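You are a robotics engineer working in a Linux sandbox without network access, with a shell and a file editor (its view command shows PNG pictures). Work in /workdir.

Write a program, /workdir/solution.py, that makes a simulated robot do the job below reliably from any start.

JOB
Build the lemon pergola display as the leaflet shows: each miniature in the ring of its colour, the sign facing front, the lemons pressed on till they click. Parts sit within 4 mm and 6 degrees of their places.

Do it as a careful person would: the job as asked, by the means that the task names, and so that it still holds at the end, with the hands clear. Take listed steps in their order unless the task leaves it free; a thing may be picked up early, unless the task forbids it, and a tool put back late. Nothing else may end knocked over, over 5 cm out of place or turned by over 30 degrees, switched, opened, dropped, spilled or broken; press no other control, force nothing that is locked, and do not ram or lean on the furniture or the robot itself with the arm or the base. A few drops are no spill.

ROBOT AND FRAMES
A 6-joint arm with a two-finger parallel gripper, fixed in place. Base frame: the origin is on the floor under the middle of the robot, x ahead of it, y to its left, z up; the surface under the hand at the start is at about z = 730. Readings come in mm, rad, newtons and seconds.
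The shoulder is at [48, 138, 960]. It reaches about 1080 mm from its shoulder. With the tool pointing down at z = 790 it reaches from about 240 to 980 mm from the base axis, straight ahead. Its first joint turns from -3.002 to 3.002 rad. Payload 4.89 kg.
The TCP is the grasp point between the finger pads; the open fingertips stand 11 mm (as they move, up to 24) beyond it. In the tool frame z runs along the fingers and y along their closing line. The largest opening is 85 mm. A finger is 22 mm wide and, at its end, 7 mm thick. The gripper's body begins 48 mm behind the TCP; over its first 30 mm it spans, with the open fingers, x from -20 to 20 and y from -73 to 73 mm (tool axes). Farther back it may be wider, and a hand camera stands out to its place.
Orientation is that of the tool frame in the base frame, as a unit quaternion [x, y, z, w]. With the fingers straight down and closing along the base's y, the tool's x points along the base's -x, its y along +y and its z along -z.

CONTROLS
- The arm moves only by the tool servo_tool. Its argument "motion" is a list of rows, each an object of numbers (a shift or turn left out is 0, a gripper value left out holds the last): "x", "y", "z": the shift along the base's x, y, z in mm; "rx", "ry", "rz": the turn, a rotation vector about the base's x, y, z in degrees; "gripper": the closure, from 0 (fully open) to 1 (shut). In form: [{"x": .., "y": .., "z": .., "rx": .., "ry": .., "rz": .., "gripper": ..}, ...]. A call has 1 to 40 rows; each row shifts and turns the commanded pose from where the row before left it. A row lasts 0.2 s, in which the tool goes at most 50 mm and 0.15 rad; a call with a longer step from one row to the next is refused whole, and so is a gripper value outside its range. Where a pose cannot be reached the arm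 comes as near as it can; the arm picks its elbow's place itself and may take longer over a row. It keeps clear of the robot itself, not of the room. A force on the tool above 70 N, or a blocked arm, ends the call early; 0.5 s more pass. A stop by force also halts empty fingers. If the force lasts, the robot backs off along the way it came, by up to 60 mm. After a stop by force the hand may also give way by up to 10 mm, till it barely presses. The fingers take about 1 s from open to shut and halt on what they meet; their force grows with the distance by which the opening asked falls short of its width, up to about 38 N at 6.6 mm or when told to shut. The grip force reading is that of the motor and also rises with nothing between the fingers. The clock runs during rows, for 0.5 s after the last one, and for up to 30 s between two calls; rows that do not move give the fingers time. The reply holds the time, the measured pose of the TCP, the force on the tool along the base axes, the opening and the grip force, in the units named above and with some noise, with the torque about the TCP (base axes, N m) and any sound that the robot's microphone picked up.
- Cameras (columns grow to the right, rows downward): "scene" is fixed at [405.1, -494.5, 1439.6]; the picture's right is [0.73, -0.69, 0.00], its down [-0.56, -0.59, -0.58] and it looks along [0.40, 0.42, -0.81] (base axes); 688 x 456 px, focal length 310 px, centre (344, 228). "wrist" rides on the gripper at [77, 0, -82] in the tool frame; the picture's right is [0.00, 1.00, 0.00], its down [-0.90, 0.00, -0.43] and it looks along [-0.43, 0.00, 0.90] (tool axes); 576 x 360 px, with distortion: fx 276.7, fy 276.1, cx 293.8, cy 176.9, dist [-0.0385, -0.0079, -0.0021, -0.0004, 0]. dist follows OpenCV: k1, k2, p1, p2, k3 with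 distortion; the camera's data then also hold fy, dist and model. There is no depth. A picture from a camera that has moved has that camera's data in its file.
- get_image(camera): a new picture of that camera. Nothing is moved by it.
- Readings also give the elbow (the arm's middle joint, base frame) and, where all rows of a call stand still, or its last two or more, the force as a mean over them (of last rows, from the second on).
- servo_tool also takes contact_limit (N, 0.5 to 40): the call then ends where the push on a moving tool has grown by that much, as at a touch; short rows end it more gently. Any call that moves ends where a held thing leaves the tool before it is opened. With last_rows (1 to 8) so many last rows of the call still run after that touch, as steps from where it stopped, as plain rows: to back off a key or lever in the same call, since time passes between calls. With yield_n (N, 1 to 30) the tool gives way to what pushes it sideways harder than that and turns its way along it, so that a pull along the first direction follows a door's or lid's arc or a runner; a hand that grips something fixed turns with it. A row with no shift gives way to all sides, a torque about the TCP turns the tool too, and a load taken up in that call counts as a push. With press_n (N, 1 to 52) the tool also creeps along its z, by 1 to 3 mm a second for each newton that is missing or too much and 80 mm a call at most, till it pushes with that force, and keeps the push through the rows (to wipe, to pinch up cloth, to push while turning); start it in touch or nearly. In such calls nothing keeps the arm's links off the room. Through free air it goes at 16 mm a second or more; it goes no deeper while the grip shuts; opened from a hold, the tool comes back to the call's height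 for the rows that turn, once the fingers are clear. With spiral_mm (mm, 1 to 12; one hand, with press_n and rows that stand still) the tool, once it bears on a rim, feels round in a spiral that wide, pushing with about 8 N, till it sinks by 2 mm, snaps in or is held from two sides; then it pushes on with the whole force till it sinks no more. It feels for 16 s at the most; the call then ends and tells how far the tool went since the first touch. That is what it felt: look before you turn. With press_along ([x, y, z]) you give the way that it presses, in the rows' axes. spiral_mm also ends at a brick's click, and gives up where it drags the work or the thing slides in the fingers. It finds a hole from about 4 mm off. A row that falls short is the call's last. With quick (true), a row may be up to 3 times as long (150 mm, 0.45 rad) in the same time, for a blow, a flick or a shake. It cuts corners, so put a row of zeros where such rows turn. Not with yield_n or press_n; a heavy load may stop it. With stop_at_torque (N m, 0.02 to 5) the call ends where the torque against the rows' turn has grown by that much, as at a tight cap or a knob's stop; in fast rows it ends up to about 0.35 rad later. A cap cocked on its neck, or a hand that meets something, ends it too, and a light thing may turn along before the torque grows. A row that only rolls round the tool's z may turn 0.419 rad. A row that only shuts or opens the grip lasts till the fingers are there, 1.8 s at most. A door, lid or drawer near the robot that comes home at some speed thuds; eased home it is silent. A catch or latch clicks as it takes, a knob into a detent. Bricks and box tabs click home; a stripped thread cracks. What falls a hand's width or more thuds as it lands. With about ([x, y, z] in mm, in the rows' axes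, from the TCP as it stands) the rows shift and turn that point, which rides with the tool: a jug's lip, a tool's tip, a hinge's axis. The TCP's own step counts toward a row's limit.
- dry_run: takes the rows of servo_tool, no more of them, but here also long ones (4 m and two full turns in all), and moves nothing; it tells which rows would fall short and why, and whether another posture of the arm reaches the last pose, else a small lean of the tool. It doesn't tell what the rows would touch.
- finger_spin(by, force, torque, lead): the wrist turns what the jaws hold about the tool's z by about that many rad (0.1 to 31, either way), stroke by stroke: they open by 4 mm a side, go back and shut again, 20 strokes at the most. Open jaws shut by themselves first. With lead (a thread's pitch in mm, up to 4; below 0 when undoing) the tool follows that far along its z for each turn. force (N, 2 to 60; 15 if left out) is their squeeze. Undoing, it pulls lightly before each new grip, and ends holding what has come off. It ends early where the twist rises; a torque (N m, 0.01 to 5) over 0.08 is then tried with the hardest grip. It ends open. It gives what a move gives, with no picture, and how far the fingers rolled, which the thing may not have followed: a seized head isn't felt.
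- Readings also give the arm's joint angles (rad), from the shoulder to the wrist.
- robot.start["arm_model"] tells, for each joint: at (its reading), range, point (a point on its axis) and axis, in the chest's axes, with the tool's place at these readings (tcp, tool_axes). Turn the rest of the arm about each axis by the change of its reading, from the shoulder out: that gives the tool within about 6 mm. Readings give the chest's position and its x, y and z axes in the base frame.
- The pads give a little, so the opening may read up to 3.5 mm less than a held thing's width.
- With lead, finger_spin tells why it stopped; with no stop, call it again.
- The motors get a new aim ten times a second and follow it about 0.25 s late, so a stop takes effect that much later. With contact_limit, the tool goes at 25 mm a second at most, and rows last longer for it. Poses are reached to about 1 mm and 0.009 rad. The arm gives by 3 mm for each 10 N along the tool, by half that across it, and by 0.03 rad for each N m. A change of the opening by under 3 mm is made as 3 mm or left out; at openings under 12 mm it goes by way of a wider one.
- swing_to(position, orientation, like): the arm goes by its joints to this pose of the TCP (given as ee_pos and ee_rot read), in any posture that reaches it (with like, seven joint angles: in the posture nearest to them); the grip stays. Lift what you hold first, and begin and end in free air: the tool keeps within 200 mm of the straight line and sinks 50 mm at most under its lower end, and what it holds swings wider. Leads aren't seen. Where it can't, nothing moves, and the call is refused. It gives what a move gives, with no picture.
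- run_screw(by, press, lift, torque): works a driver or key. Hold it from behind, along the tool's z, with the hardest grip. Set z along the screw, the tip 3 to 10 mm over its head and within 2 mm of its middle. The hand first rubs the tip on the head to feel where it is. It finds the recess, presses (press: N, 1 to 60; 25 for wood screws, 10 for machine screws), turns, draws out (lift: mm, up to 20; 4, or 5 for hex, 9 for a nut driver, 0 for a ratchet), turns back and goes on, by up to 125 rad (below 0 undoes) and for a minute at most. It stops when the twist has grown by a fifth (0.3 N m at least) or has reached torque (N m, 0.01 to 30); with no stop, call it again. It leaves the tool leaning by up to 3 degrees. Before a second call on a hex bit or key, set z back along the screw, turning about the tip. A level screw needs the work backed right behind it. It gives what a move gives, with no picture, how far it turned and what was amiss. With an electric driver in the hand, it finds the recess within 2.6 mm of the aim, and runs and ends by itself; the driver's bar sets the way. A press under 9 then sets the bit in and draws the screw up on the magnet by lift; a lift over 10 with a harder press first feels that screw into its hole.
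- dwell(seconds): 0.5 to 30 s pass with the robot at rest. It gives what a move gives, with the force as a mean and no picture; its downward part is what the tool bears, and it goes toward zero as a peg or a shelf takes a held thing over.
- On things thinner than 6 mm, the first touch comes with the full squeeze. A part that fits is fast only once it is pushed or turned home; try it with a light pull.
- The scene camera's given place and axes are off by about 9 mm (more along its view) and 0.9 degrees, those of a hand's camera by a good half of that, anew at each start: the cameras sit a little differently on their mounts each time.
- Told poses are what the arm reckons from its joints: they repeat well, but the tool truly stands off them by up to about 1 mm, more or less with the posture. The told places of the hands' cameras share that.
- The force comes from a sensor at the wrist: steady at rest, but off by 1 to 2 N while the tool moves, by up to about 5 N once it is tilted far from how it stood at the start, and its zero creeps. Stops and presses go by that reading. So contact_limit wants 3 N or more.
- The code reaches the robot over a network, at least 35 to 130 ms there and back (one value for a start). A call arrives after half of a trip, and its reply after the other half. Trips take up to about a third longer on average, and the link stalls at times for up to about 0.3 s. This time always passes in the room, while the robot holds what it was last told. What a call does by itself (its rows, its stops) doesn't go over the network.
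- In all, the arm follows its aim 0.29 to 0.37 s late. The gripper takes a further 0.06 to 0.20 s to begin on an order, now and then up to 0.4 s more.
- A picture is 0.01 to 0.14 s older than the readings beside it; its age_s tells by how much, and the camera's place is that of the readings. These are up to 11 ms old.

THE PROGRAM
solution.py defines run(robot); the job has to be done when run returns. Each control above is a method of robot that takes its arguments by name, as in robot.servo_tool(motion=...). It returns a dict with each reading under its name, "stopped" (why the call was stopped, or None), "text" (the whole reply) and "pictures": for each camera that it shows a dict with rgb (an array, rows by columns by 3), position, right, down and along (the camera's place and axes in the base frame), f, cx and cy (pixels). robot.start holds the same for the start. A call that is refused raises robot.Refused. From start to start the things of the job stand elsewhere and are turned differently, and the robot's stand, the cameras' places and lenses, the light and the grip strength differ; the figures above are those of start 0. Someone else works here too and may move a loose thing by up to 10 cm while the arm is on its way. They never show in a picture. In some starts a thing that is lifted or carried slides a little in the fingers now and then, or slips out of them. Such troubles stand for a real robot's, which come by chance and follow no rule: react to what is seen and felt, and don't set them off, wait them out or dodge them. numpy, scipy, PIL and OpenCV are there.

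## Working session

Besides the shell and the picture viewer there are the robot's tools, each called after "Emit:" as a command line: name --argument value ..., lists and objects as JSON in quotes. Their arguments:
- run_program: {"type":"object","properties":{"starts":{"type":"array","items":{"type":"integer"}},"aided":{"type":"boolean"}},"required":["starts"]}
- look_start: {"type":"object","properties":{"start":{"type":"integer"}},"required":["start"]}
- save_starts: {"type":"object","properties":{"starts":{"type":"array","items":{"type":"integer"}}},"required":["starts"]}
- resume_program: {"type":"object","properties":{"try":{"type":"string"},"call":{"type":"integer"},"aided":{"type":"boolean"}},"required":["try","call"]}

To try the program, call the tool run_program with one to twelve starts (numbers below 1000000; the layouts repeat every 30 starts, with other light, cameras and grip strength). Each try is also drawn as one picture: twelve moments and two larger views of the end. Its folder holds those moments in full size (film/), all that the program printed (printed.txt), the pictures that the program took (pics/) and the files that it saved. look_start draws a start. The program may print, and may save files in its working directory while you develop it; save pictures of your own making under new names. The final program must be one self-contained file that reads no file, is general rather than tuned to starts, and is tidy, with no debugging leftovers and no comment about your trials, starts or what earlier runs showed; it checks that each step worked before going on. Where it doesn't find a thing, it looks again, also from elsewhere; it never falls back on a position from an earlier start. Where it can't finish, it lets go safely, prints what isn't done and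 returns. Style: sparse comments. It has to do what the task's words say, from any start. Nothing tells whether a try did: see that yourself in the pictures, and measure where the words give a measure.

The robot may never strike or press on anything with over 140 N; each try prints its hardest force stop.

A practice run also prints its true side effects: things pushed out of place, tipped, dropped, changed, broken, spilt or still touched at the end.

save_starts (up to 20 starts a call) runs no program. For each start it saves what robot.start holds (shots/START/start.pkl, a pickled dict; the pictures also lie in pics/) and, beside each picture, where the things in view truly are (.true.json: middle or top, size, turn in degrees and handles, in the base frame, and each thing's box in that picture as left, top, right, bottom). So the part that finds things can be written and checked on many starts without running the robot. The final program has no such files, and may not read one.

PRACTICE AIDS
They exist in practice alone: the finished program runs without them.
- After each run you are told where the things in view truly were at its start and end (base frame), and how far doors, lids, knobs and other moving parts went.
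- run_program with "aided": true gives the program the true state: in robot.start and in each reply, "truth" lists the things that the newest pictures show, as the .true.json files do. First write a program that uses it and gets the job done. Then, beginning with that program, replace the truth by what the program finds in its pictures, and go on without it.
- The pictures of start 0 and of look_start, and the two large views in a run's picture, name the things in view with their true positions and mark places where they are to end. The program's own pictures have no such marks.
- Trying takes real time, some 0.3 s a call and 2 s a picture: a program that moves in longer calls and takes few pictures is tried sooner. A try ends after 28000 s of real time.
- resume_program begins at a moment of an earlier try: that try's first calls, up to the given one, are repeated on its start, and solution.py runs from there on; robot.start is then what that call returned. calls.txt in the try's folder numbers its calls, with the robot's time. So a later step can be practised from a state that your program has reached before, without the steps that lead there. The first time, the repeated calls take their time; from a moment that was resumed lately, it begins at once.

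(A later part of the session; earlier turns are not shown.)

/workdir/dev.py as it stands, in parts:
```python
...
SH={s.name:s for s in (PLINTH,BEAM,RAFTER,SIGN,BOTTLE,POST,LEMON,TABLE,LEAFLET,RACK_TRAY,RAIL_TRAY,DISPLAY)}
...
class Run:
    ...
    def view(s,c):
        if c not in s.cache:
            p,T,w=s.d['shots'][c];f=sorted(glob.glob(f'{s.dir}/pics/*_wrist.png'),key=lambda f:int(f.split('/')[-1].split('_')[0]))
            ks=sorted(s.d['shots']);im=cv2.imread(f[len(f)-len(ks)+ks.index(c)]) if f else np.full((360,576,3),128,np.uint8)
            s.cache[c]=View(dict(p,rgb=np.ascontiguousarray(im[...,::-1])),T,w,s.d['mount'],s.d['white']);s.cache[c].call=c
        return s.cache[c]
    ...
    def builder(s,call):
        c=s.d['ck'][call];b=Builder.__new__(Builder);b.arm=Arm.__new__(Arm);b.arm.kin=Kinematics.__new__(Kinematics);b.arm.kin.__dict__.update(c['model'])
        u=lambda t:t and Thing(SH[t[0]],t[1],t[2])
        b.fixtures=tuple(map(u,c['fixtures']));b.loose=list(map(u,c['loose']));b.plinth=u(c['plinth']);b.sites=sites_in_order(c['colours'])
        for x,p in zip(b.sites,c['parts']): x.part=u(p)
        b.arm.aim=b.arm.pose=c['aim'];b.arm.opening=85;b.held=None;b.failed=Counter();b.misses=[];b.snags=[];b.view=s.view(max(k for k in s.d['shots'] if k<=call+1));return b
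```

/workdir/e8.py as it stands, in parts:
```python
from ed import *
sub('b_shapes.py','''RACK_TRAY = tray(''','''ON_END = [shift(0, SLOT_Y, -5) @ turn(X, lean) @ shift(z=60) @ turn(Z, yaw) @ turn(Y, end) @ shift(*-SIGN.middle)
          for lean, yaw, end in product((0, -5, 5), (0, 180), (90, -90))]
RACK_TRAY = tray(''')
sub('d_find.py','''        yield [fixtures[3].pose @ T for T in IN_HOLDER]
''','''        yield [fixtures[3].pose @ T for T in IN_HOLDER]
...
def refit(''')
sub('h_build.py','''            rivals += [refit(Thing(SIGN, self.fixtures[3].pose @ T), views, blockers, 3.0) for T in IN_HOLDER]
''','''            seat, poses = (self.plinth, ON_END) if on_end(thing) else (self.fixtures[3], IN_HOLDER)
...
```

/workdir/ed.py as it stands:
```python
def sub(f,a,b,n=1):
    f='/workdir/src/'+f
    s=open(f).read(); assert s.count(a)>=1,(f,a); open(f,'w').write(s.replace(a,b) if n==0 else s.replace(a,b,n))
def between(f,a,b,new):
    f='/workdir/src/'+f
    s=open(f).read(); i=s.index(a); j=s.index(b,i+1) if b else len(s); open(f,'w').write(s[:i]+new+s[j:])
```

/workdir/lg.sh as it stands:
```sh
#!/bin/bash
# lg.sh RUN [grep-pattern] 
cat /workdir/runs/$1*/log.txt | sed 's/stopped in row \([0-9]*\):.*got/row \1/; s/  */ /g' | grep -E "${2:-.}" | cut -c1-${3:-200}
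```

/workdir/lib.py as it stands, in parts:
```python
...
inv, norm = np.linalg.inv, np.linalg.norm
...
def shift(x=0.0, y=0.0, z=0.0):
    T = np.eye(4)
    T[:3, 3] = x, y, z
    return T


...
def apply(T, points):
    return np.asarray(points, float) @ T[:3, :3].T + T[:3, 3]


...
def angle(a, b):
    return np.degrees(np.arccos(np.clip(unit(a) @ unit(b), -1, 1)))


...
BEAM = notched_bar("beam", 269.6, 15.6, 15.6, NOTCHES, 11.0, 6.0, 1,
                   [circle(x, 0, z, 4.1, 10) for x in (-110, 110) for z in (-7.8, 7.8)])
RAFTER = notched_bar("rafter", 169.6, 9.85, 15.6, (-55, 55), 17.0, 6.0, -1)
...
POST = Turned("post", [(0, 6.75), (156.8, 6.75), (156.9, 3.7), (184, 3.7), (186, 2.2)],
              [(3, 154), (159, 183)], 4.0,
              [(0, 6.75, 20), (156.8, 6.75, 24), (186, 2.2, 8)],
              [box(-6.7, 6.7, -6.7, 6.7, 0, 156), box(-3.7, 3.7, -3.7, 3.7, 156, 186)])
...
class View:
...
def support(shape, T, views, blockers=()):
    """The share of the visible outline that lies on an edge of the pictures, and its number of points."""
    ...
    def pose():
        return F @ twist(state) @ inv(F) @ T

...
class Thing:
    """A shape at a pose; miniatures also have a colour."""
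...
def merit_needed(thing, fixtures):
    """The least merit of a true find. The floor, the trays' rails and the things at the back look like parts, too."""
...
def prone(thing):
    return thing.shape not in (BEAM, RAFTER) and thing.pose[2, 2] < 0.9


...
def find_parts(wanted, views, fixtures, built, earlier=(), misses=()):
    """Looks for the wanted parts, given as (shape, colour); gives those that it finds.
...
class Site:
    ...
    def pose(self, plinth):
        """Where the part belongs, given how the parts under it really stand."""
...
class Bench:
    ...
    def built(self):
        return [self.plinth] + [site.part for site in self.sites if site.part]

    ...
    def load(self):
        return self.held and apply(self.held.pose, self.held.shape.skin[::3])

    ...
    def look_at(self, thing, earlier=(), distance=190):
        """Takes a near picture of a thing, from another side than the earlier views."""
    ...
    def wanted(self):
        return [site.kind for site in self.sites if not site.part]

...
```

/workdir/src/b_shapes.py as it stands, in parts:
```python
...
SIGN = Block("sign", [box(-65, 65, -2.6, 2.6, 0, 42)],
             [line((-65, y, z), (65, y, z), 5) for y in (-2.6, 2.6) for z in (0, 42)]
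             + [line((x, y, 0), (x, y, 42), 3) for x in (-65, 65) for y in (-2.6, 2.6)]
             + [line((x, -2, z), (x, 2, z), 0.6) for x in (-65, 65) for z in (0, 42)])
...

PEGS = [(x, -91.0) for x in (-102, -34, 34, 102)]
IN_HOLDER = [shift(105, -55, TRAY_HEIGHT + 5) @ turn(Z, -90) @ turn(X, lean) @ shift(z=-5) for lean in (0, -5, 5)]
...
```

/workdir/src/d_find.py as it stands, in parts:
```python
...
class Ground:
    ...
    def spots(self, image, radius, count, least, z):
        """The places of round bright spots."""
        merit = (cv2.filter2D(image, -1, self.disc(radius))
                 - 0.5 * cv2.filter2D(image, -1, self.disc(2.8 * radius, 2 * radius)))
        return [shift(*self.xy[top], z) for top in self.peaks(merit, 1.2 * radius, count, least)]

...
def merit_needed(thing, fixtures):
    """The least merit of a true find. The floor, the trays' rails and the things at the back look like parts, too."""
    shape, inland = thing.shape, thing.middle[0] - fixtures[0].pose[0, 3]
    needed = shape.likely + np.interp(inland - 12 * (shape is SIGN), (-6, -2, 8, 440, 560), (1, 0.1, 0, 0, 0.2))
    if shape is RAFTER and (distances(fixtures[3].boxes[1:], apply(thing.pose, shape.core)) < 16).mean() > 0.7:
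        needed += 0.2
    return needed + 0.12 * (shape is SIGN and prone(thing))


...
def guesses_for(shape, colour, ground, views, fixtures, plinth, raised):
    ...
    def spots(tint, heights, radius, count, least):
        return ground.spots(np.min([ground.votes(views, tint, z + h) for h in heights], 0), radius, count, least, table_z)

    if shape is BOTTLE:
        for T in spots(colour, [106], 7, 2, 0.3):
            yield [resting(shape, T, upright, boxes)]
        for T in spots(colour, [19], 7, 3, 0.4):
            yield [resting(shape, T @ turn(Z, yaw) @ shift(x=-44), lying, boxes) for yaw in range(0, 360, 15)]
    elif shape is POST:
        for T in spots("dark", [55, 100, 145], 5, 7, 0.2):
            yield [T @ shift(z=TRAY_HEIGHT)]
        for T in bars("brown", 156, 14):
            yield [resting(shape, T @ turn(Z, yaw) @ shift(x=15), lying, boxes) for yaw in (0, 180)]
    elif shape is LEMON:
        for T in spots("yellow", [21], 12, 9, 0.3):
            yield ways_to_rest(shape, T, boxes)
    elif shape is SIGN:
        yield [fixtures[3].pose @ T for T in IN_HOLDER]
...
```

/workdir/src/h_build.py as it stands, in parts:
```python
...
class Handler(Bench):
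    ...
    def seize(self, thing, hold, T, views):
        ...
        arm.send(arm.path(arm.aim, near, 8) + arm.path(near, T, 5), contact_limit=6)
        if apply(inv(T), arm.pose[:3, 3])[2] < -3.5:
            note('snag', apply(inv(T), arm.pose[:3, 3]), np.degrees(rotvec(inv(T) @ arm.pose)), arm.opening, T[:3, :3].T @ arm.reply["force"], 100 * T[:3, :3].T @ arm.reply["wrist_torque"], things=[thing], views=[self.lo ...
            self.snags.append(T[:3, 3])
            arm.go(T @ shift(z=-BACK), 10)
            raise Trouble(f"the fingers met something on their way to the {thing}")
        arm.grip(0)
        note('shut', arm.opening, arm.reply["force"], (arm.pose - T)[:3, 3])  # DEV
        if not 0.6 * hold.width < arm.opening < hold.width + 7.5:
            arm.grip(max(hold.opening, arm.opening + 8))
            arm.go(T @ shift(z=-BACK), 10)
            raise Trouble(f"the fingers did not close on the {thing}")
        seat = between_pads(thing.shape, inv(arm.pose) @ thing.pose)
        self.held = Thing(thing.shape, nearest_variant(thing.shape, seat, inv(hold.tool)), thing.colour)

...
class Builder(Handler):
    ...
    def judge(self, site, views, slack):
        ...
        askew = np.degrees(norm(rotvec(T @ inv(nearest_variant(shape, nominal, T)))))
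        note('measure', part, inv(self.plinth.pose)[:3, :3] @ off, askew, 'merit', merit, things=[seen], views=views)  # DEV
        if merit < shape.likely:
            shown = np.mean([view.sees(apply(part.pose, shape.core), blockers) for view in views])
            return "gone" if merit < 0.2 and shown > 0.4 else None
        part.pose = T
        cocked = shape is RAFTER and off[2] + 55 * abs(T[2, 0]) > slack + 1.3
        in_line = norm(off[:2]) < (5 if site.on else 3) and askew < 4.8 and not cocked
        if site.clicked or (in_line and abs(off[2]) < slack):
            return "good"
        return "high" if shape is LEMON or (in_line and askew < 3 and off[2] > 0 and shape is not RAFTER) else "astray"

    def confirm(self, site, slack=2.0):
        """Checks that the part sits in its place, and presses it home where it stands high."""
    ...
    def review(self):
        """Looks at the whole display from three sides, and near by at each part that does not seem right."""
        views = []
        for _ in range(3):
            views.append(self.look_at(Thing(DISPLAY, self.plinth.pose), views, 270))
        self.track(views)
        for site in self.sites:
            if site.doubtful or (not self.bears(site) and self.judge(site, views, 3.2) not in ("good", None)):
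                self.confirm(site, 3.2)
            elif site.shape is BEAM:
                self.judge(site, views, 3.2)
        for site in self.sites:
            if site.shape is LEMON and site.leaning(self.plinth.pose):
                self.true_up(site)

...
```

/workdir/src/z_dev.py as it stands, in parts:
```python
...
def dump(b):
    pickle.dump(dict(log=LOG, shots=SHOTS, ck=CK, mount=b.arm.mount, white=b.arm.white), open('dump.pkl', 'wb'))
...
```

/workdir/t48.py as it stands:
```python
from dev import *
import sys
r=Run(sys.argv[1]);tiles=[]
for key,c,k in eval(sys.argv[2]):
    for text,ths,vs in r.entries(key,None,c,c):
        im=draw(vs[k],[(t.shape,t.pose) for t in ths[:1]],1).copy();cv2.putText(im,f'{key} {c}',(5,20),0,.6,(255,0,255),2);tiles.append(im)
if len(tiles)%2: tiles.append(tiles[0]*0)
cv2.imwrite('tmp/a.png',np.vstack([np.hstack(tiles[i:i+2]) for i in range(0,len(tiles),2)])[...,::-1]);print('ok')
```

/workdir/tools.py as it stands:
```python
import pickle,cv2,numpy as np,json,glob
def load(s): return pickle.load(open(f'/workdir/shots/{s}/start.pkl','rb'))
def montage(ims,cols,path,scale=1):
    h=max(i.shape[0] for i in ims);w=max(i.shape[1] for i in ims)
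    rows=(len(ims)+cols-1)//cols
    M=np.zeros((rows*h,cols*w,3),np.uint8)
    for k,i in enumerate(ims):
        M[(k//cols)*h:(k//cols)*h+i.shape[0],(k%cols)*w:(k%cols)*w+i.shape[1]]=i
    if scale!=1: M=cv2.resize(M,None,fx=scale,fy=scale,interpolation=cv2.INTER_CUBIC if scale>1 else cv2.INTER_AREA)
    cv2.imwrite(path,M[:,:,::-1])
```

```bash
cd /workdir && cp -r src src_bak10 && python3 - <<'E'
from ed import *
sub('h_build.py','if site.clicked or (in_line and abs(off[2]) < slack):','if site.clicked or (in_line and off[2] < slack):')
sub('h_build.py','(in_line and askew < 3 and off[2] > 0 and shape is not RAFTER)','(in_line and askew < 3 and shape is not RAFTER)')
sub('h_build.py','''not in ("good", None)):
                self.confirm(site, 3.2)''','''not in ("good", None)):
                self.look_at(site.part)
                self.confirm(site, 3.2)''')
E
./lg.sh 068_start86 '' 200 | awk '$1>=235 && $1<=420' | grep -v 'creep\|track' | cut -c1-190 | head -90
```

```text
 235 428.5 measure post [-0.5 0.7 -0.1] 0.07 merit 0.92
 235 428.5 --- checkpoint 8 cpu 65.93
 239 438.3 inspect post [804.8 469.3 831.2] [0.1 0.3 0.4] tilt 0.09 merit 0.96
 239 438.3 plan 0.08 tilts 0.09 0.00 open 28 [-0.0 0.0 145.8]
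 242 442.1 hover [0.1 -0.2 -0.2] merit 0.91
 244 447.3 shut 14.10 [0.4 0.4 0.1] [0.3 -0.1 0.3]
 249 456.1 in hand 0 [-0.0 -0.2 0.0] [0.1 -0.0 -0.0] merit 0.75
 249 456.1 in hand 0.05 [0.0 -0.1 0.1] [0.1 -0.5 -0.0] merit 0.80
 249 456.1 in hand 0.17 [0.3 -0.2 -0.1] [0.1 -0.6 -0.0] merit 0.80
 256 467.7 lowered high 0.21 [0.1 0.6] [0.7 0.8 0.1] [-0.1 0.1 0.0]
 261 474.3 measure post [-0.8 1.0 -0.1] 0.58 merit 0.98
 261 474.3 --- checkpoint 9 cpu 68.38
 265 481.7 inspect post [672.2 -207.0 753.6] [0.3 1.9 -0.4] tilt 88.15 merit 0.54
 265 481.7 plan 7.67 tilts 43.15 45.00 open 28 [-20.5 0.0 120.5]
 268 489.0 hover [-0.1 -0.1 1.2] merit 0.50
 270 493.9 shut 9.90 [-1.1 1.5 0.5] [0.2 -0.3 -1.0]
 275 501.0 in hand 0 [-0.0 -0.5 0.0] [0.4 -0.0 -0.3] merit 0.34
 275 501.0 in hand 0.05 [-1.9 -0.3 -1.9] [0.1 -7.6 -0.1] merit 0.37
 275 501.0 in hand 0.17 [-4.6 -0.2 1.8] [0.1 -6.1 -0.0] merit 0.40
 279 506.9 lowered high 21.44 [0.5 -0.4] [0.1 -0.5 0.7] [0.1 -0.1 -0.0]
 280 508.2 pushed high 21.42 [0.8 -0.2] [0.2 0.4 0.3] [-0.0 -0.1 -0.0]
 285 513.5 in hand 0 [0.0 -0.1 -0.0] [-0.1 0.0 0.1] merit 0.39
 285 513.5 in hand 0.05 [0.1 -0.2 0.1] [-0.0 1.9 0.1] merit 0.43
 285 513.5 in hand 0.17 [-1.0 -0.2 1.7] [-0.1 2.7 0.1] merit 0.47
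 289 519.1 lowered high 21.39 [0.0 0.1] [-0.2 0.0 0.1] [0.1 -0.1 -0.0]
 290 520.5 pushed high 21.34 [0.5 -0.1] [0.0 0.6 0.6] [0.1 -0.1 -0.0]
 295 525.7 in hand 0 [-0.0 -0.1 0.0] [-0.1 -0.0 0.1] merit 0.35
 295 525.7 in hand 0.05 [0.3 -0.2 0.3] [-0.0 2.0 0.1] merit 0.41
 295 525.7 in hand 0.17 [-0.8 -0.2 1.7] [-0.0 2.8 0.1] merit 0.44
 300 532.4 lowered high 20.90 [0.4 -0.1] [0.3 0.1 0.3] [0.1 -0.0 0.0]
 301 533.8 pushed high 20.95 [0.5 -0.3] [0.5 -0.1 0.4] [0.2 -0.1 0.0]
 306 538.9 in hand 0 [0.0 -0.2 -0.0] [-0.0 0.0 0.1] merit 0.44
 306 538.9 in hand 0.05 [-0.4 -0.2 -0.4] [-0.0 0.5 0.1] merit 0.45
 306 538.9 in hand 0.17 [-1.6 -0.2 1.1] [-0.0 1.4 0.1] merit 0.47
 310 544.8 lowered high 20.87 [0.1 -0.1] [-0.9 -0.1 0.5] [0.1 -0.1 -0.1]
 311 546.1 pushed high 20.85 [0.3 -0.2] [-0.1 0.4 1.0] [0.1 -0.1 -0.1]
 316 551.5 in hand 0 [-0.0 -0.1 0.0] [-0.1 -0.0 0.1] merit 0.45
 316 551.5 in hand 0.05 [-1.0 -0.1 -1.0] [-0.1 0.4 0.1] merit 0.46
 316 551.5 in hand 0.17 [-1.8 -0.1 0.2] [-0.1 1.0 0.1] merit 0.47
 323 560.0 lowered high 20.81 [-0.3 -0.7] [-0.9 -0.6 0.3] [0.1 -0.1 -0.1]
 324 561.3 pushed high 20.76 [0.1 -1.0] [-0.1 0.0 0.2] [0.2 -0.2 -0.0]
 329 566.6 in hand 0 [0.0 -0.1 -0.0] [-0.1 0.0 0.1] merit 0.48
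 329 566.6 in hand 0.05 [-0.7 -0.1 -0.7] [-0.1 0.7 0.1] merit 0.48
 329 566.6 in hand 0.17 [-1.4 -0.1 0.3] [-0.1 1.2 0.1] merit 0.50
 336 575.1 lowered high 20.93 [0.0 -0.5] [0.2 0.5 0.2] [0.0 -0.1 -0.0]
 337 576.5 pushed high 20.84 [0.0 -0.9] [0.5 0.9 1.0] [0.0 -0.1 -0.0]
 342 581.8 in hand 0 [0.0 -0.2 -0.0] [-0.0 0.0 0.1] merit 0.48
 342 581.8 in hand 0.05 [-0.2 -0.2 -0.2] [-0.0 0.3 0.1] merit 0.48
 342 581.8 in hand 0.17 [-1.1 -0.2 1.0] [-0.0 0.9 0.0] merit 0.49
 347 588.6 lowered high 20.80 [0.6 0.0] [0.2 0.4 -0.6] [0.1 -0.1 0.0]
 348 589.9 pushed high 20.75 [0.8 -0.2] [-0.2 0.9 0.1] [0.1 -0.2 -0.1]
 353 595.1 in hand 0 [0.0 0.0 -0.0] [-0.1 0.0 0.1] merit 0.49
 353 595.1 in hand 0.05 [-0.9 -0.0 -0.8] [-0.1 0.7 0.1] merit 0.52
 353 595.1 in hand 0.17 [-0.7 -0.0 -1.0] [-0.1 0.5 0.1] merit 0.51
 360 603.6 lowered high 20.72 [0.8 0.6] [0.3 -0.4 1.1] [0.0 0.0 0.0]
 361 605.0 pushed high 20.67 [1.1 0.4] [-0.2 0.8 1.0] [0.1 -0.1 -0.1]
 362 607.3 TROUBLE the post does not go in
 366 612.3 in hand 0 [-0.0 -0.0 -0.0] [0.0 -0.0 -0.0] merit 0.35
 366 612.3 in hand 0.05 [-1.0 0.1 1.1] [-0.1 -4.1 0.1] merit 0.28
 366 612.3 in hand 0.17 [-2.9 0.1 -0.6] [-0.1 -3.9 0.1] merit 0.28
 372 621.5 set down 1.01
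 398 648.8 surveyed 11 11 [0.0 -0.0 -0.2]
 398 648.8 --- checkpoint 9 cpu 85.05
 398 648.8 hemmed in rafter [691.8 -105.3 734.3] 8.02
 402 669.4 inspect rafter [692.1 -105.3 734.7] [0.3 -0.0 0.4] tilt 88.74 merit 0.81
 402 669.4 stage rafter 3.11 tilts 1.28 0.00 open 30 [12.0 25.5 0.0] to [592.8 571.2 760.1]
 405 677.7 hover [-0.0 0.1 -0.1] merit 0.80
 405 677.7 centred 0.50
 407 682.7 shut 16.00 [-0.6 0.6 -0.6] [1.0 0.3 1.2]
 412 694.6 in hand 0 [-0.1 0.0 -0.0] [0.0 -0.0 0.0] merit 0.56
 412 694.6 in hand 0.05 [0.1 -0.1 -1.4] [0.0 0.9 -0.1] merit 0.60
 412 694.6 in hand 0.17 [0.5 -0.1 -1.7] [0.0 0.4 -0.1] merit 0.65
 418 704.2 set down 0.01
 420 707.6 --- checkpoint 9 cpu 90.07
```

```bash
cd /workdir && python3 t48.py 068_start86 "[('inspect',265,0),('inspect',265,1),('hover',268,0),('in hand 0 ',275,1),('in hand 0 ',306,1),('in hand 0 ',353,1)]"; ./lg.sh 068_start86 '' 200 | awk '$1>=420 && $1<=500' | grep -v 'creep\|track' | cut -c1-150 | grep -v 'in hand 0\.' | head -40
```

```text
ok
 420 707.6 --- checkpoint 9 cpu 90.07
 424 715.1 inspect post [810.3 405.9 831.1] [0.0 -0.4 0.6] tilt 4.65 merit 0.94
 424 715.1 plan 0.19 tilts 4.65 0.00 open 28 [-0.0 0.0 145.8]
 427 721.6 hover [-0.0 0.1 -0.0] merit 0.95
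 429 726.4 shut 13.70 [0.7 1.2 -0.2] [0.3 -0.1 0.7]
 434 736.5 in hand 0 [-0.0 -0.2 -0.0] [0.1 -0.0 -0.0] merit 0.76
 441 747.8 lowered high 0.44 [0.6 -0.2] [-0.2 0.5 0.0] [-0.1 -0.0 0.0]
 446 754.1 measure post [0.3 0.5 0.2] 0.10 merit 0.93
 446 754.1 --- checkpoint 10 cpu 92.08
 450 760.4 measure post [0.1 0.3 -0.1] 0.06 merit 1.00
 454 768.5 measure post [-0.5 0.5 -0.1] 0.12 merit 0.95
 454 768.5 gauge [0.0 0.3 -0.6 0.6] 
 458 775.9 inspect beam [852.8 -278.7 753.5] [0.1 0.2 0.5] tilt 0.56 merit 0.76
 458 775.9 plan 0.42 tilts 0.56 0.00 open 30 [0.0 -0.0 19.1]
 461 784.4 hover [-0.1 -0.0 0.1] merit 0.75
 463 789.7 shut 16.00 [0.1 0.5 0.1] [-0.3 0.6 1.0]
 468 801.0 in hand 0 [0.1 -0.1 -0.0] [0.0 0.0 -0.1] merit 0.73
 477 809.1 threaded True 0.22 [0.5 0.2 -1.0] [-0.1 0.8 0.3]
 478 813.9 lowered high 0.33 [0.0 0.2] [0.3 0.3 0.6] [0.1 0.1 0.0]
 483 820.5 measure beam [0.0 0.3 -0.1] 0.76 merit 0.79
 483 820.5 --- checkpoint 11 cpu 98.86
 487 827.1 measure post [-0.2 0.3 -0.3] 0.04 merit 0.97
 491 834.1 measure post [0.2 0.4 -0.2] 0.09 merit 0.96
 491 834.1 gauge [-0.3 0.3 0.2 0.5] 
 495 842.8 inspect beam [804.6 -277.8 753.9] [-0.3 0.1 0.3] tilt 0.19 merit 0.74
 495 842.8 plan 1.60 tilts 0.19 0.00 open 30 [-25.0 -0.0 19.1]
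 498 849.8 hover [-0.1 0.1 -0.0] merit 0.71
 500 855.0 shut 16.00 [0.3 0.5 -0.2] [0.4 -0.1 0.5]
```

View /workdir/tmp/a.png

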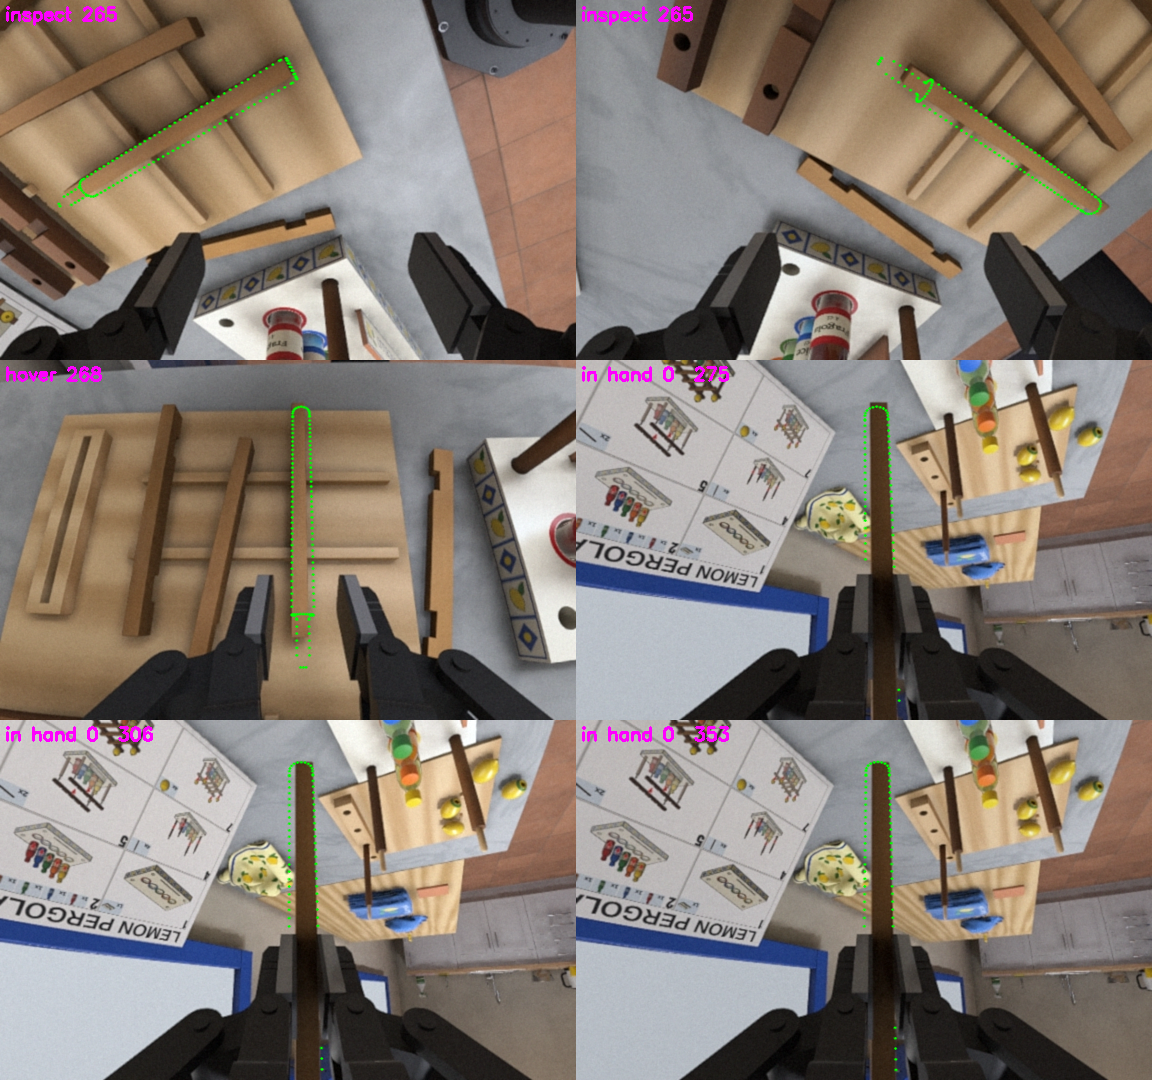

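```bash
cd /workdir && ./lg.sh 068_start86 'settled|surveyed' 200; cat src/z_dev.py; cat > t84.py <<'E'
from dev import *
import lib,sys
r=Run(sys.argv[1]);ck=min(r.d['ck']);b=r.builder(ck)
for t in b.loose: print(t,t.middle,round(angle(t.pose[:3,2],Z)))
views=[r.view(k) for k in sorted(r.d['shots']) if k<=ck]
print(len(views))
old=lib.identify
def idn(*a,**k):
    t,m=old(*a,**k)
    if t.shape in (POST,RAFTER,BEAM) and m>0.2: print('  ',t,t.middle,round(angle(t.pose[:3,2],Z)),round(m,2),round(merit_needed(t,b.fixtures),2), 'sup',round(support(t.shape,t.pose,a[1],a[2])[0],2))
    return t,m
lib.identify=idn
f=find_parts(b.wanted(),views,b.fixtures,b.built())
E
python3 t84.py 068_start86
```

```text
 29 35.2 settled [-4.3 0.4 4.3] [688.0 67.8 757.6] -88.56 20 [yellow orange green blue red]
 398 648.8 surveyed 11 11 [0.0 -0.0 -0.2]


# ------- dev harness
import pickle, time, traceback, os
LOG = []
class Proxy:
    def __init__(self, robot, calls=0):
        self.r, self.start, self.Refused, self.calls = robot, robot.start, robot.Refused, calls
    def __getattr__(self, name):
        f = getattr(self.r, name)
        def call(**k):
            out = f(**k); self.calls += 1
            if 't' in out: NOW[0] = out['t']
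            for l in out['text'].split('\n'):
                if any(w in l for w in ('sound', 'heard', 'click', 'thud')) and name != 'get_image': note('SOUND', l)
            return out
        return call
NOW = [0.0]; ROBOT = [None]
def fmt(x):
    if isinstance(x, (float, np.floating)): return f'{x:.2f}'
    if isinstance(x, (np.ndarray, list, tuple)): return '[' + ' '.join(f'{v:.1f}' if isinstance(v, (float, np.floating)) and not isinstance(x, tuple) else fmt(v) for v in x) + ']'
    return str(x)
def note(*a, things=(), views=()):
    text = f'{ROBOT[0].calls:4d} {NOW[0]:6.1f} ' + ' '.join(fmt(x) for x in a)
    open('log.txt', 'a').write(text + '\n')
    if views: LOG.append((text, [(t.shape.name, t.pose.copy(), t.colour) for t in things], [v.call for v in views]))
SHOTS = {}
def _look(self):
    picture = self.robot.get_image(camera="wrist")["pictures"]["wrist"]
    v = View(picture, self.pose, self.opening, self.mount, self.white); v.call = self.robot.calls
    SHOTS[v.call] = ({k: x for k, x in picture.items() if k != 'rgb'}, self.pose.copy(), self.opening)
    return v
Arm.look = _look
Arm.error = lambda self: ((self.pose - self.aim)[:3, 3], 1000 * rotvec(self.pose @ inv(self.aim)))
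SH = {s.name: s for s in (PLINTH, BEAM, RAFTER, SIGN, BOTTLE, POST, LEMON, TABLE, LEAFLET, RACK_TRAY, RAIL_TRAY, DISPLAY)}
def pack(t): return t and (t.shape.name, t.pose.copy(), t.colour)
def unpack(t): return t and Thing(SH[t[0]], t[1], t[2])
CK = {}
def checkpoint(b):
    CK[ROBOT[0].calls] = dict(fixtures=[pack(t) for t in b.fixtures], loose=[pack(t) for t in b.loose], plinth=pack(b.plinth), parts=[pack(s.part) for s in b.sites],
        colours=[s.colour for s in b.sites[:5]], mount=b.arm.mount, white=b.arm.white, aim=b.arm.aim.copy(), model=b.arm.kin.__dict__.copy(), last=(b.arm.pose.copy(), b.arm.opening))
    note('--- checkpoint', sum(bool(s.part) for s in b.sites), 'cpu', time.process_time()); dump(b)
def dump(b):
    pickle.dump(dict(log=LOG, shots=SHOTS, ck=CK, mount=b.arm.mount, white=b.arm.white), open('dump.pkl', 'wb'))
def restore(b, c):
    b.fixtures = tuple(map(unpack, c['fixtures'])); b.loose = list(map(unpack, c['loose'])); b.plinth = unpack(c['plinth'])
    b.sites = sites_in_order(c['colours'])
    for s, p in zip(b.sites, c['parts']): s.part = unpack(p); s.clicked = bool(p) and s.shape is LEMON
    b.arm.mount, b.arm.white = c['mount'], c['white']
_run = run
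def run(robot):
    ROBOT[0] = robot = Proxy(robot)
    builders = []
    init, settle = Builder.__init__, Builder.settle_in
    def _init(self, r):
        if RESUME:
            c = pickle.load(open(f'/workdir/runs/{RESUME[0]}/dump.pkl', 'rb'))['ck'][RESUME[1]]
            Kinematics.__init__ = lambda k, s: k.__dict__.update(c['model'])
            if 'ee_pos' not in r.start:
                r.start = dict(r.start, ee_pos=c['last'][0][:3, 3], ee_rot=Rotation.from_matrix(c['last'][0][:3, :3]).as_quat(), gripper_width=c['last'][1])
            def _settle(self):
                restore(self, c); robot.calls = RESUME[2]; self.arm.note(robot.dwell(seconds=0.5)); self.arm.resync(); self.look()
            Builder.settle_in = _settle
        init(self, r); builders.append(self)
    Builder.__init__ = _init
    try:
        _run(robot)
    except Exception:
        note('CRASH', traceback.format_exc()[-700:]); print(traceback.format_exc()[-200:])
    finally:
        Builder.__init__, Builder.settle_in = init, settle
        if builders: dump(builders[0])
    print('calls', robot.calls, 'cpu', round(time.process_time()))
post [805.41 333.23 830.78] 0
post [804.69 469.03 830.72] 0
post [805.69 265.17 830.54] 0
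sign [ 658.87 -378.98  759.44] 2
beam [ 852.66 -278.77  753.01] 1
lemon [639.73 349.54 753.29] 85
blue miniature [710.14 366.99 789.02] 0
lemon [536.62 352.76 744.28] 89
beam [ 804.45 -277.31  753.3 ] 1
rafter [ 660.92 -308.37  754.43] 0
lemon [586.68 263.79 753.15] 86
lemon [628.47 414.77 753.42] 87
rafter [ 691.69 -104.86  734.8 ] 88
red miniature [709.86 423.88 790.26] 0
green miniature [710.72 253.18 788.79] 0
orange miniature [709.79 480.93 788.99] 0
post [ 671.84 -208.89  753.91] 90
yellow miniature [710.41 310.25 788.55] 0
rafter [ 694.11 -257.82  753.42] 11
rafter [ 694.9  -267.68  751.48] 11
14
   post [805.69 265.17 830.54] 0 0.99 0.45 sup 0.84
   post [805.41 333.23 830.78] 0 1.0 0.45 sup 0.86
   post [804.69 469.03 830.72] 0 1.0 0.45 sup 0.85
   post [ 779.5  -262.26  801.76] 175 0.23 0.45 sup 0.23
   post [ 671.84 -208.89  753.91] 90 0.67 0.45 sup 0.52
   beam [ 852.66 -278.77  753.01] 1 0.77 0.35 sup 0.77
   beam [ 804.45 -277.31  753.3 ] 1 0.69 0.35 sup 0.69
   rafter [ 660.92 -308.37  754.43] 0 0.75 0.42 sup 0.75
   rafter [ 694.11 -257.82  753.42] 11 0.61 0.42 sup 0.61
   rafter [ 658.27 -251.9   753.33] 11 0.46 0.42 sup 0.46
   rafter [ 645.1  -389.36  755.2 ] 177 0.31 0.62 sup 0.31
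   rafter [ 821.57 -217.58  749.36] 88 0.22 0.42 sup 0.22
   rafter [ 819.94 -204.91  752.62] 90 0.22 0.42 sup 0.23
   rafter [ 667.17 -212.81  746.69] 103 0.41 0.42 sup 0.41
   rafter [ 660.19 -303.17  749.49] 178 0.35 0.42 sup 0.35
   rafter [ 654.98 -314.49  753.52] 175 0.29 0.42 sup 0.29
   rafter [ 694.07 -257.82  753.44] 11 0.61 0.42 sup 0.61
   rafter [ 694.9  -267.68  751.48] 11 0.53 0.42 sup 0.53
   rafter [ 797.39 -217.77  751.2 ] 1 0.32 0.42 sup 0.32
   rafter [ 645.15 -388.63  755.89] 3 0.35 0.62 sup 0.35
   rafter [ 821.35 -330.49  759.65] 175 0.21 0.42 sup 0.23
```

```bash
cd /workdir && cat > t85.py <<'E'
import pickle,glob,collections,numpy as np
S=collections.defaultdict(list)
for f in sorted(glob.glob('runs/0[4-6]*/dump.pkl')):
    try: log=pickle.load(open(f,'rb'))['log']
    except Exception as e: continue
    name=None
    for text,ths,calls in log:
        w=text.split()
        if w[2]=='hover': name=ths[0][0]
        if w[2] in('plan','stage'): op=int(w[w.index('open')+1])
        if w[2]=='shut' and name: S[name].append((float(w[3]),f.split('/')[1],w[0]))
for n,v in S.items():
    c=collections.Counter(round(x[0]) for x in v);print(n,sorted(c.items()))
print([x for x in S['post'] if not 13<x[0]<14.8])
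print([x for x in S['rafter'] if 11<x[0]<15.3])
print([x for x in S['beam'] if 5<x[0]<15.3])
E
python3 t85.py
```

```text
[]
[]
[]
```

```bash
cd /workdir && cat > t85.py <<'E'
import glob,collections,numpy as np
S=collections.defaultdict(list)
for f in sorted(glob.glob('runs/0[3-6]*/log.txt')):
    name=None
    for text in open(f):
        w=text.split()
        if len(w)<4: continue
        if w[2]=='inspect':
            name=w[3] if w[4][0]=='[' else w[4]
            if name=='post' and float(w[-3])>30: print(f.split('/')[1],w[0],w[-3],w[-1],end='; ')
        if w[2]=='gauge' and 'STRAI' in text: name=None
        if w[2]=='shut' and name: S[name].append((float(w[3]),f.split('/')[1],w[0]))
print()
for n,v in S.items():
    c=collections.Counter(round(x[0]) for x in v);print(n,sorted(c.items()))
print([x for x in S['post'] if not 13<x[0]<14.8])
print([x for x in S['rafter'] if 11<x[0]<15.3])
print([x for x in S['beam'] if 5<x[0]<15.3])
E
python3 t85.py; cat t75.py; ls t*.py | wc -l; grep -l find_parts t*.py
```

```text
047_start28 506 90.22 0.81; 047_start28 540 91.20 0.82; 047_start28 575 88.26 0.05; 047_start28 603 91.43 0.25; 047_start56 255 85.81 0.34; 050_start32 256 87.25 0.37; 052_start39 319 84.49 0.48; 052_start39 343 85.14 0.12; 061_start1 352 92.63 0.40; 061_start27 389 89.74 0.39; 061_start8 751 90.20 0.66; 061_start8 786 90.22 0.73; 061_start8 936 90.27 0.78; 061_start8 1083 90.59 0.73; 061_start8 1233 90.52 0.85; 061_start8 1252 90.18 0.71; 061_start8 1399 90.45 0.82; 061_start8 1546 90.49 0.82; 061_start8 1693 90.39 0.81; 061_start8 1844 90.44 0.82; 061_start8 1992 90.55 0.78; 068_start86 265 88.15 0.54; 
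sign [(0, 2), (5, 80), (6, 9), (7, 3), (15, 1), (20, 2), (21, 1), (40, 1), (41, 1), (42, 38)]
miniature [(17, 48), (18, 225), (29, 1), (30, 3)]
post [(10, 1), (14, 192)]
beam [(0, 1), (14, 1), (16, 100), (17, 3)]
lemon [(0, 2), (29, 57), (30, 154), (34, 2), (44, 6), (45, 3)]
rafter [(0, 1), (10, 194), (16, 11)]
[(9.9, '068_start86', '270')]
[]
[(13.9, '047_start47', '525')]
from dev import *
import sys,lib
out=[]
lib.note=lambda *a,**k: out.append((a,k))
kind=sys.argv[1]
for d in sorted(sum((glob.glob(f'runs/{p}') for p in sys.argv[2:]),[])):
  try: r=Run(d[5:])
  except Exception: continue
  for text,ths,calls in r.log:
        if 'inspect' not in text or (kind!='all' and ths[0][0]!=kind): continue
        c=int(text.split()[0]);b=r.builder(max(k for k in r.d['ck'] if k<c));old=Thing(SH[ths[0][0]],ths[0][1],ths[0][2])
        s=min((t for t in b.loose if t.kind==old.kind),key=lambda t:norm(t.middle-old.middle));r.cache.clear()
        vs=[r.view(k) for k in calls];b.look_twice=lambda t:vs
        try: b.inspect(s)
        except Trouble: pass
        new=out[-1][1]['things'][0];m=out[-1][0][-1];hv=''
        H=[x for x in r.log if 'hover' in x[0] and c<int(x[0].split()[0])<=c+5]
        if H: v=[r.view(H[0][2][0])];bl=b.standing(s);hv=[round(float(merit_of(refit(t,vs+v,bl,doubt=.3),v,bl)),2) for t in (old,new)]
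        if kind!='all' or norm(new.middle-old.middle)>1: print(d[5:],c,old,text.split()[-1],'-> %.2f'%m,new.middle-old.middle,'tilt %.0f %.0f'%tuple(angle(t.pose[:3,2],Z) for t in (old,new)),hv,flush=True)
84
t35.py
t58.py
t7.py
t70.py
t84.py
```

```bash
cd /workdir && cat t58.py; echo ------; cat t70.py; cat par.sh; nproc; free -g | head -2; for d in runs/*; do n=$(ls $d/pics 2>/dev/null | wc -l); [ $n -gt 10 ] && [ -f $d/dump.pkl ] && echo -n "${d#runs/} "; done; ls runs/068_start86; df -h . | tail -1
```

```text
from dev import *
import sys,lib
name,ck=sys.argv[1].split(':');r=Run(name);ck=int(ck);b=r.builder(ck);vs=list(r.entries('surveyed',None,ck,ck))[0][2]
early=r.builder(max(c for c in r.d['ck'] if c<ck)).loose
_id=lib.identify
def ident(g,v,bl,sc,th=False):
    t,m=_id(g,v,bl,sc,th)
    if t.shape is RAFTER and norm(g[0].middle[:2]-[560,-385])<40: print('  try',g[0].middle.round(),round(heading(g[0].pose[:,0])),'->',t.middle.round(),round(heading(t.pose[:,0])),t.pose[:3,2],round(m,2),overlaps(t,boxes_of(b.fixtures)),overlaps(t,boxes_of(early)))
    return t,m

F=find_parts(b.wanted(),vs,b.fixtures,b.built(),early)
for f in F:
    if f.shape in (RAFTER,SIGN): print(f,f.middle.round(),round(heading(f.pose[:,0])),f.pose[:3,2],round(getattr(f,'merit',-1),2))
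------
from dev import *
import resource,sys
def rss(): return resource.getrusage(resource.RUSAGE_SELF).ru_maxrss//1024
r=Run(sys.argv[1]);k=min(r.d['ck']);b=r.builder(k);print('start',rss())
vs=[r.view(c) for c in sorted(r.d['shots']) if c<=k];print(len(vs),'views',rss());t0=time.process_time()
F=find_fixtures(vs,b.plinth.pose[:3,3],b.fixtures[0].pose[2,3]);print('fixtures',rss(),round(time.process_time()-t0))
if len(sys.argv)>2:
    import cProfile,pstats;p=cProfile.Profile();p.enable()
L=find_parts(b.wanted(),vs,F,b.built());print('parts',rss(),round(time.process_time()-t0),len(L),max(min(norm(t.middle-u.middle) for u in b.loose) for t in L))
if len(sys.argv)>2:
    p.disable();pstats.Stats(p).sort_stats('tottime').print_stats(12)
export OMP_NUM_THREADS=1 OPENBLAS_NUM_THREADS=1
python3 -c "import dev"
python3 $1 "$2" $4 > tmp/o1 2>&1 & (sleep 1; python3 $1 "$3" $4 >tmp/o2 2>&1); wait; cat tmp/o1 tmp/o2
2
               total        used        free      shared  buff/cache   available
Mem:               3           0           3           0           0           3
039_start23 041_start23 043_start23 044_start25 045_start25 047_start28 047_start29 047_start41 047_start47 047_start55 047_start56 048_start55 049_start47 050_start30 050_start31 050_start32 050_start33 050_start34 050_start35 051_start36 051_start40 051_start43 051_start44 052_start37 052_start38 052_start39 052_start42 052_start45 052_start46 053_start48 053_start49 053_start50 053_start51 053_start52 053_start53 054_start25 055_start25 056_start25 057_start25 058_start25 059_start25 060_start25 061_start1 061_start12 061_start24 061_start27 061_start4 061_start8 062_start12 063_start12 064_start14 064_start19 064_start2 064_start24 064_start5 064_start9 066_start9 067_start9 068_start54 068_start57 068_start58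 068_start59 068_start85 068_start86 calls.txt
dump.pkl
film
film.png
log.txt
pics
printed.txt
solution.py
/dev/vda        252G  5.5G   76G   7% /
```

```bash
cd /workdir && cat > t86.py <<'E'
from dev import *
np.set_printoptions(precision=1)
P=[]
for d in sorted(glob.glob('runs/0[3-6]*')):
    try: r=Run(d[5:]);ck=min(r.d['ck'])
    except Exception: continue
    if ck>60 or len(glob.glob(d+'/pics/*'))<10: continue
    c=r.d['ck'][ck];L=[Thing(SH[n],T,k) for n,T,k in c['loose']];F=[Thing(SH[n],T,k) for n,T,k in c['fixtures']]
    posts=[t for t in L if t.shape is POST];raf=[t for t in L if t.shape is RAFTER]
    P+=[np.r_[apply(inv(F[2].pose),t.pose[:3,3]),angle(t.pose[:3,2],Z)] for t in posts if not prone(t)]
    print(d[5:],ck,len(L),'post tilts',sorted(round(angle(t.pose[:3,2],Z)) for t in posts),'rafters',sorted(round(apply(inv(F[3].pose),t.middle)[0]) for t in raf))
P=np.array(P)
for x in (-102,-34,34,102):
    q=P[abs(P[:,0]-x)<20];print(len(q),q.mean(0),q.std(0))
E
python3 t86.py
```

```text
047_start28 29 20 post tilts [0, 0, 0, 0] rafters [-117, -65, -6, 35]
047_start29 29 20 post tilts [0, 0, 0, 0] rafters [-131, -35, -15, 35]
047_start41 29 20 post tilts [0, 0, 0, 0] rafters [-112, -51, -17, 35]
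047_start47 29 20 post tilts [0, 0, 0, 0] rafters [-115, -65, -2, 65]
047_start55 29 20 post tilts [0, 0, 0, 0] rafters [-155, -65, -6, 35]
047_start56 29 20 post tilts [0, 0, 0, 89] rafters [-169, -65, -16, 35]
050_start30 29 20 post tilts [0, 0, 0, 0] rafters [-116, -65, -59, -10]
050_start31 29 20 post tilts [0, 0, 0, 0] rafters [-115, -65, -16, 35]
050_start32 29 20 post tilts [0, 0, 0, 90] rafters [-115, -65, -15, 34]
050_start33 29 20 post tilts [0, 0, 0, 0] rafters [-165, -65, 1, 35]
050_start34 29 20 post tilts [0, 0, 0, 0] rafters [-115, -65, -62, 34]
050_start35 29 20 post tilts [0, 0, 0, 0] rafters [-115, -65, -22, 28]
051_start36 29 20 post tilts [0, 0, 0, 0] rafters [-88, 8, 74, 192]
051_start40 29 20 post tilts [0, 0, 0, 0] rafters [-96, -64, -18, 80]
051_start43 29 20 post tilts [0, 0, 0, 0] rafters [-137, -65, 42, 42]
051_start44 29 20 post tilts [0, 0, 0, 0] rafters [-115, -65, -3, 35]
052_start37 29 20 post tilts [0, 0, 0, 0] rafters [-133, -65, -17, 35]
052_start38 29 20 post tilts [0, 0, 0, 0] rafters [-115, -65, 35, 68]
052_start39 29 20 post tilts [0, 0, 0, 89] rafters [-115, -70, -16, 35]
052_start42 29 20 post tilts [0, 0, 0, 0] rafters [-116, 39, 53, 203]
052_start45 29 20 post tilts [0, 0, 0, 0] rafters [-115, 20, 72, 178]
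052_start46 29 20 post tilts [0, 0, 0, 0] rafters [-115, -65, -16, 39]
053_start48 29 20 post tilts [0, 0, 0, 0] rafters [-115, -74, -15, 35]
053_start49 39 19 post tilts [0, 0, 0, 0] rafters [-115, -69, 35]
053_start50 29 20 post tilts [0, 0, 0, 0] rafters [-131, -65, -15, 35]
053_start51 29 20 post tilts [0, 0, 0, 0] rafters [-115, -65, -15, 35]
053_start52 29 20 post tilts [0, 0, 0, 0] rafters [-115, -65, 35, 72]
053_start53 29 20 post tilts [0, 0, 0, 0] rafters [-115, -65, -15, 35]
061_start1 29 20 post tilts [0, 0, 0, 0] rafters [-115, -65, -16, 35]
061_start12 29 20 post tilts [0, 0, 0, 0] rafters [-115, 39, 53, 203]
061_start24 29 20 post tilts [0, 0, 0, 0] rafters [-115, -16, 71, 181]
061_start27 29 20 post tilts [0, 0, 0, 0] rafters [-115, -65, -15, 35]
061_start4 29 20 post tilts [0, 0, 0, 0] rafters [-115, -65, -22, 34]
061_start8 29 20 post tilts [0, 0, 0, 0] rafters [-115, -65, 35, 69]
064_start14 29 20 post tilts [0, 0, 0, 0] rafters [-115, -65, -3, 35]
064_start19 29 20 post tilts [0, 0, 0, 0] rafters [-115, -68, -26, 35]
064_start2 29 20 post tilts [0, 0, 0, 0] rafters [-115, -16, 71, 180]
064_start24 29 20 post tilts [0, 0, 0, 0] rafters [-115, -16, 71, 180]
064_start5 29 20 post tilts [0, 0, 0, 0] rafters [-115, -65, -21, 28]
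064_start9 29 20 post tilts [0, 0, 0, 88] rafters [-115, -70, -16, 35]
068_start54 29 20 post tilts [0, 0, 0, 0] rafters [-115, -16, 71, 179]
068_start57 29 20 post tilts [0, 0, 0, 0] rafters [-115, -65, -14, 35]
068_start58 29 20 post tilts [0, 0, 0, 0] rafters [-117, -65, -6, 35]
068_start59 29 20 post tilts [0, 0, 0, 0] rafters [-131, -16, -6, 35]
068_start85 29 20 post tilts [0, 0, 0, 0] rafters [-154, -65, -7, 35]
068_start86 29 20 post tilts [0, 0, 0, 90] rafters [-169, -17, -7, 35]
46 [-102.   100.     8.2    0.1] [0.2 0.3 0.3 0.1]
42 [-34.  100.    8.1   0.1] [0.2 0.2 0.3 0.1]
45 [ 34.  100.1   8.2   0.1] [0.2 0.2 0.3 0.1]
46 [101.9 100.1   8.2   0.1] [0.3 0.2 0.2 0. ]
```

```bash
cd /workdir && python3 - <<'E'
from ed import *
sub('b_shapes.py','PEGS = [(x, -91.0) for x in (-102, -34, 34, 102)]','PEGS, SOCKETS = ([(x, y) for x in (-102, -34, 34, 102)] for y in (-91, 100))')
sub('d_find.py','''    elif shape is POST:
        for T in spots("dark", [55, 100, 145], 5, 7, 0.2):''','''    elif shape is POST:
        for T in [fixtures[2].pose @ shift(*p) for p in SOCKETS] + spots("dark", [55, 100, 145], 5, 7, 0.2):''')
sub('d_find.py','return needed + 0.12 * (shape is SIGN and prone(thing))','return needed + 0.12 * (shape in (SIGN, POST) and prone(thing))')
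sub('h_build.py','if not 0.6 * hold.width < arm.opening < hold.width + 7.5:','if not min(hold.width, 30) - 3 < arm.opening < hold.width + 7.5:')
E
cat > t87.py <<'E'
from dev import *
import sys
for name in sys.argv[1].split():
    r=Run(name);ck=min(r.d['ck']);b=r.builder(ck);t0=time.process_time()
    views=[r.view(k) for k in sorted(r.d['shots']) if k<=ck]
    L=find_parts(b.wanted(),views,b.fixtures,b.built());F=b.fixtures
    posts=[t for t in L if t.shape is POST];raf=[t for t in L if t.shape is RAFTER]
    print(name,len(L),'posts',sorted((round(angle(t.pose[:3,2],Z)),round(float(t.merit),2)) for t in posts),'rafters',sorted((round(apply(inv(F[3].pose),t.middle)[0]),round(float(t.merit),2)) for t in raf),round(time.process_time()-t0),flush=True)
E
time sh par.sh t87.py "047_start56 050_start32 052_start39 068_start59 053_start49" "064_start9 068_start86 050_start30 050_start34 051_start43"
```

```text
047_start56 20 posts [(0, 0.92), (0, 0.96), (0, 0.98), (89, 0.56)] rafters [(-169, 0.74), (-65, 0.7), (-16, 0.59), (35, 0.74)] 54
050_start32 20 posts [(0, 0.93), (0, 1.01), (0, 1.03), (0, 1.04)] rafters [(-115, 0.65), (-65, 0.63), (-15, 0.74), (34, 0.72)] 27
052_start39 20 posts [(0, 0.9), (0, 0.98), (0, 0.99), (0, 1.02)] rafters [(-115, 0.61), (-70, 0.77), (-16, 0.66), (35, 0.78)] 30
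068_start59 20 posts [(0, 1.02), (0, 1.03), (0, 1.03), (0, 1.04)] rafters [(-131, 0.76), (-16, 0.65), (-6, 0.4), (35, 0.78)] 32
053_start49 19 posts [(0, 0.98), (0, 0.98), (0, 0.99), (0, 0.99)] rafters [(-115, 0.69), (-69, 0.79), (35, 0.71)] 45
064_start9 20 posts [(0, 0.93), (0, 1.0), (0, 1.01), (0, 1.01)] rafters [(-115, 0.57), (-70, 0.76), (-16, 0.64), (35, 0.76)] 28
068_start86 20 posts [(0, 0.93), (0, 0.98), (0, 1.0), (0, 1.0)] rafters [(-65, 0.73), (-17, 0.61), (-7, 0.53), (35, 0.75)] 29
050_start30 20 posts [(0, 0.93), (0, 0.94), (0, 0.95), (0, 0.95)] rafters [(-116, 0.55), (-65, 0.52), (-59, 0.77), (-10, 0.53)] 40
050_start34 20 posts [(0, 0.99), (0, 0.99), (0, 1.0), (0, 1.0)] rafters [(-115, 0.62), (-65, 0.72), (-62, 0.46), (34, 0.7)] 61
051_start43 20 posts [(0, 0.99), (0, 1.01), (0, 1.03), (0, 1.03)] rafters [(-137, 0.71), (-65, 0.73), (42, 0.67), (42, 0.75)] 18
real	3m9.919s
user	6m4.712s
sys	0m1.016s
```

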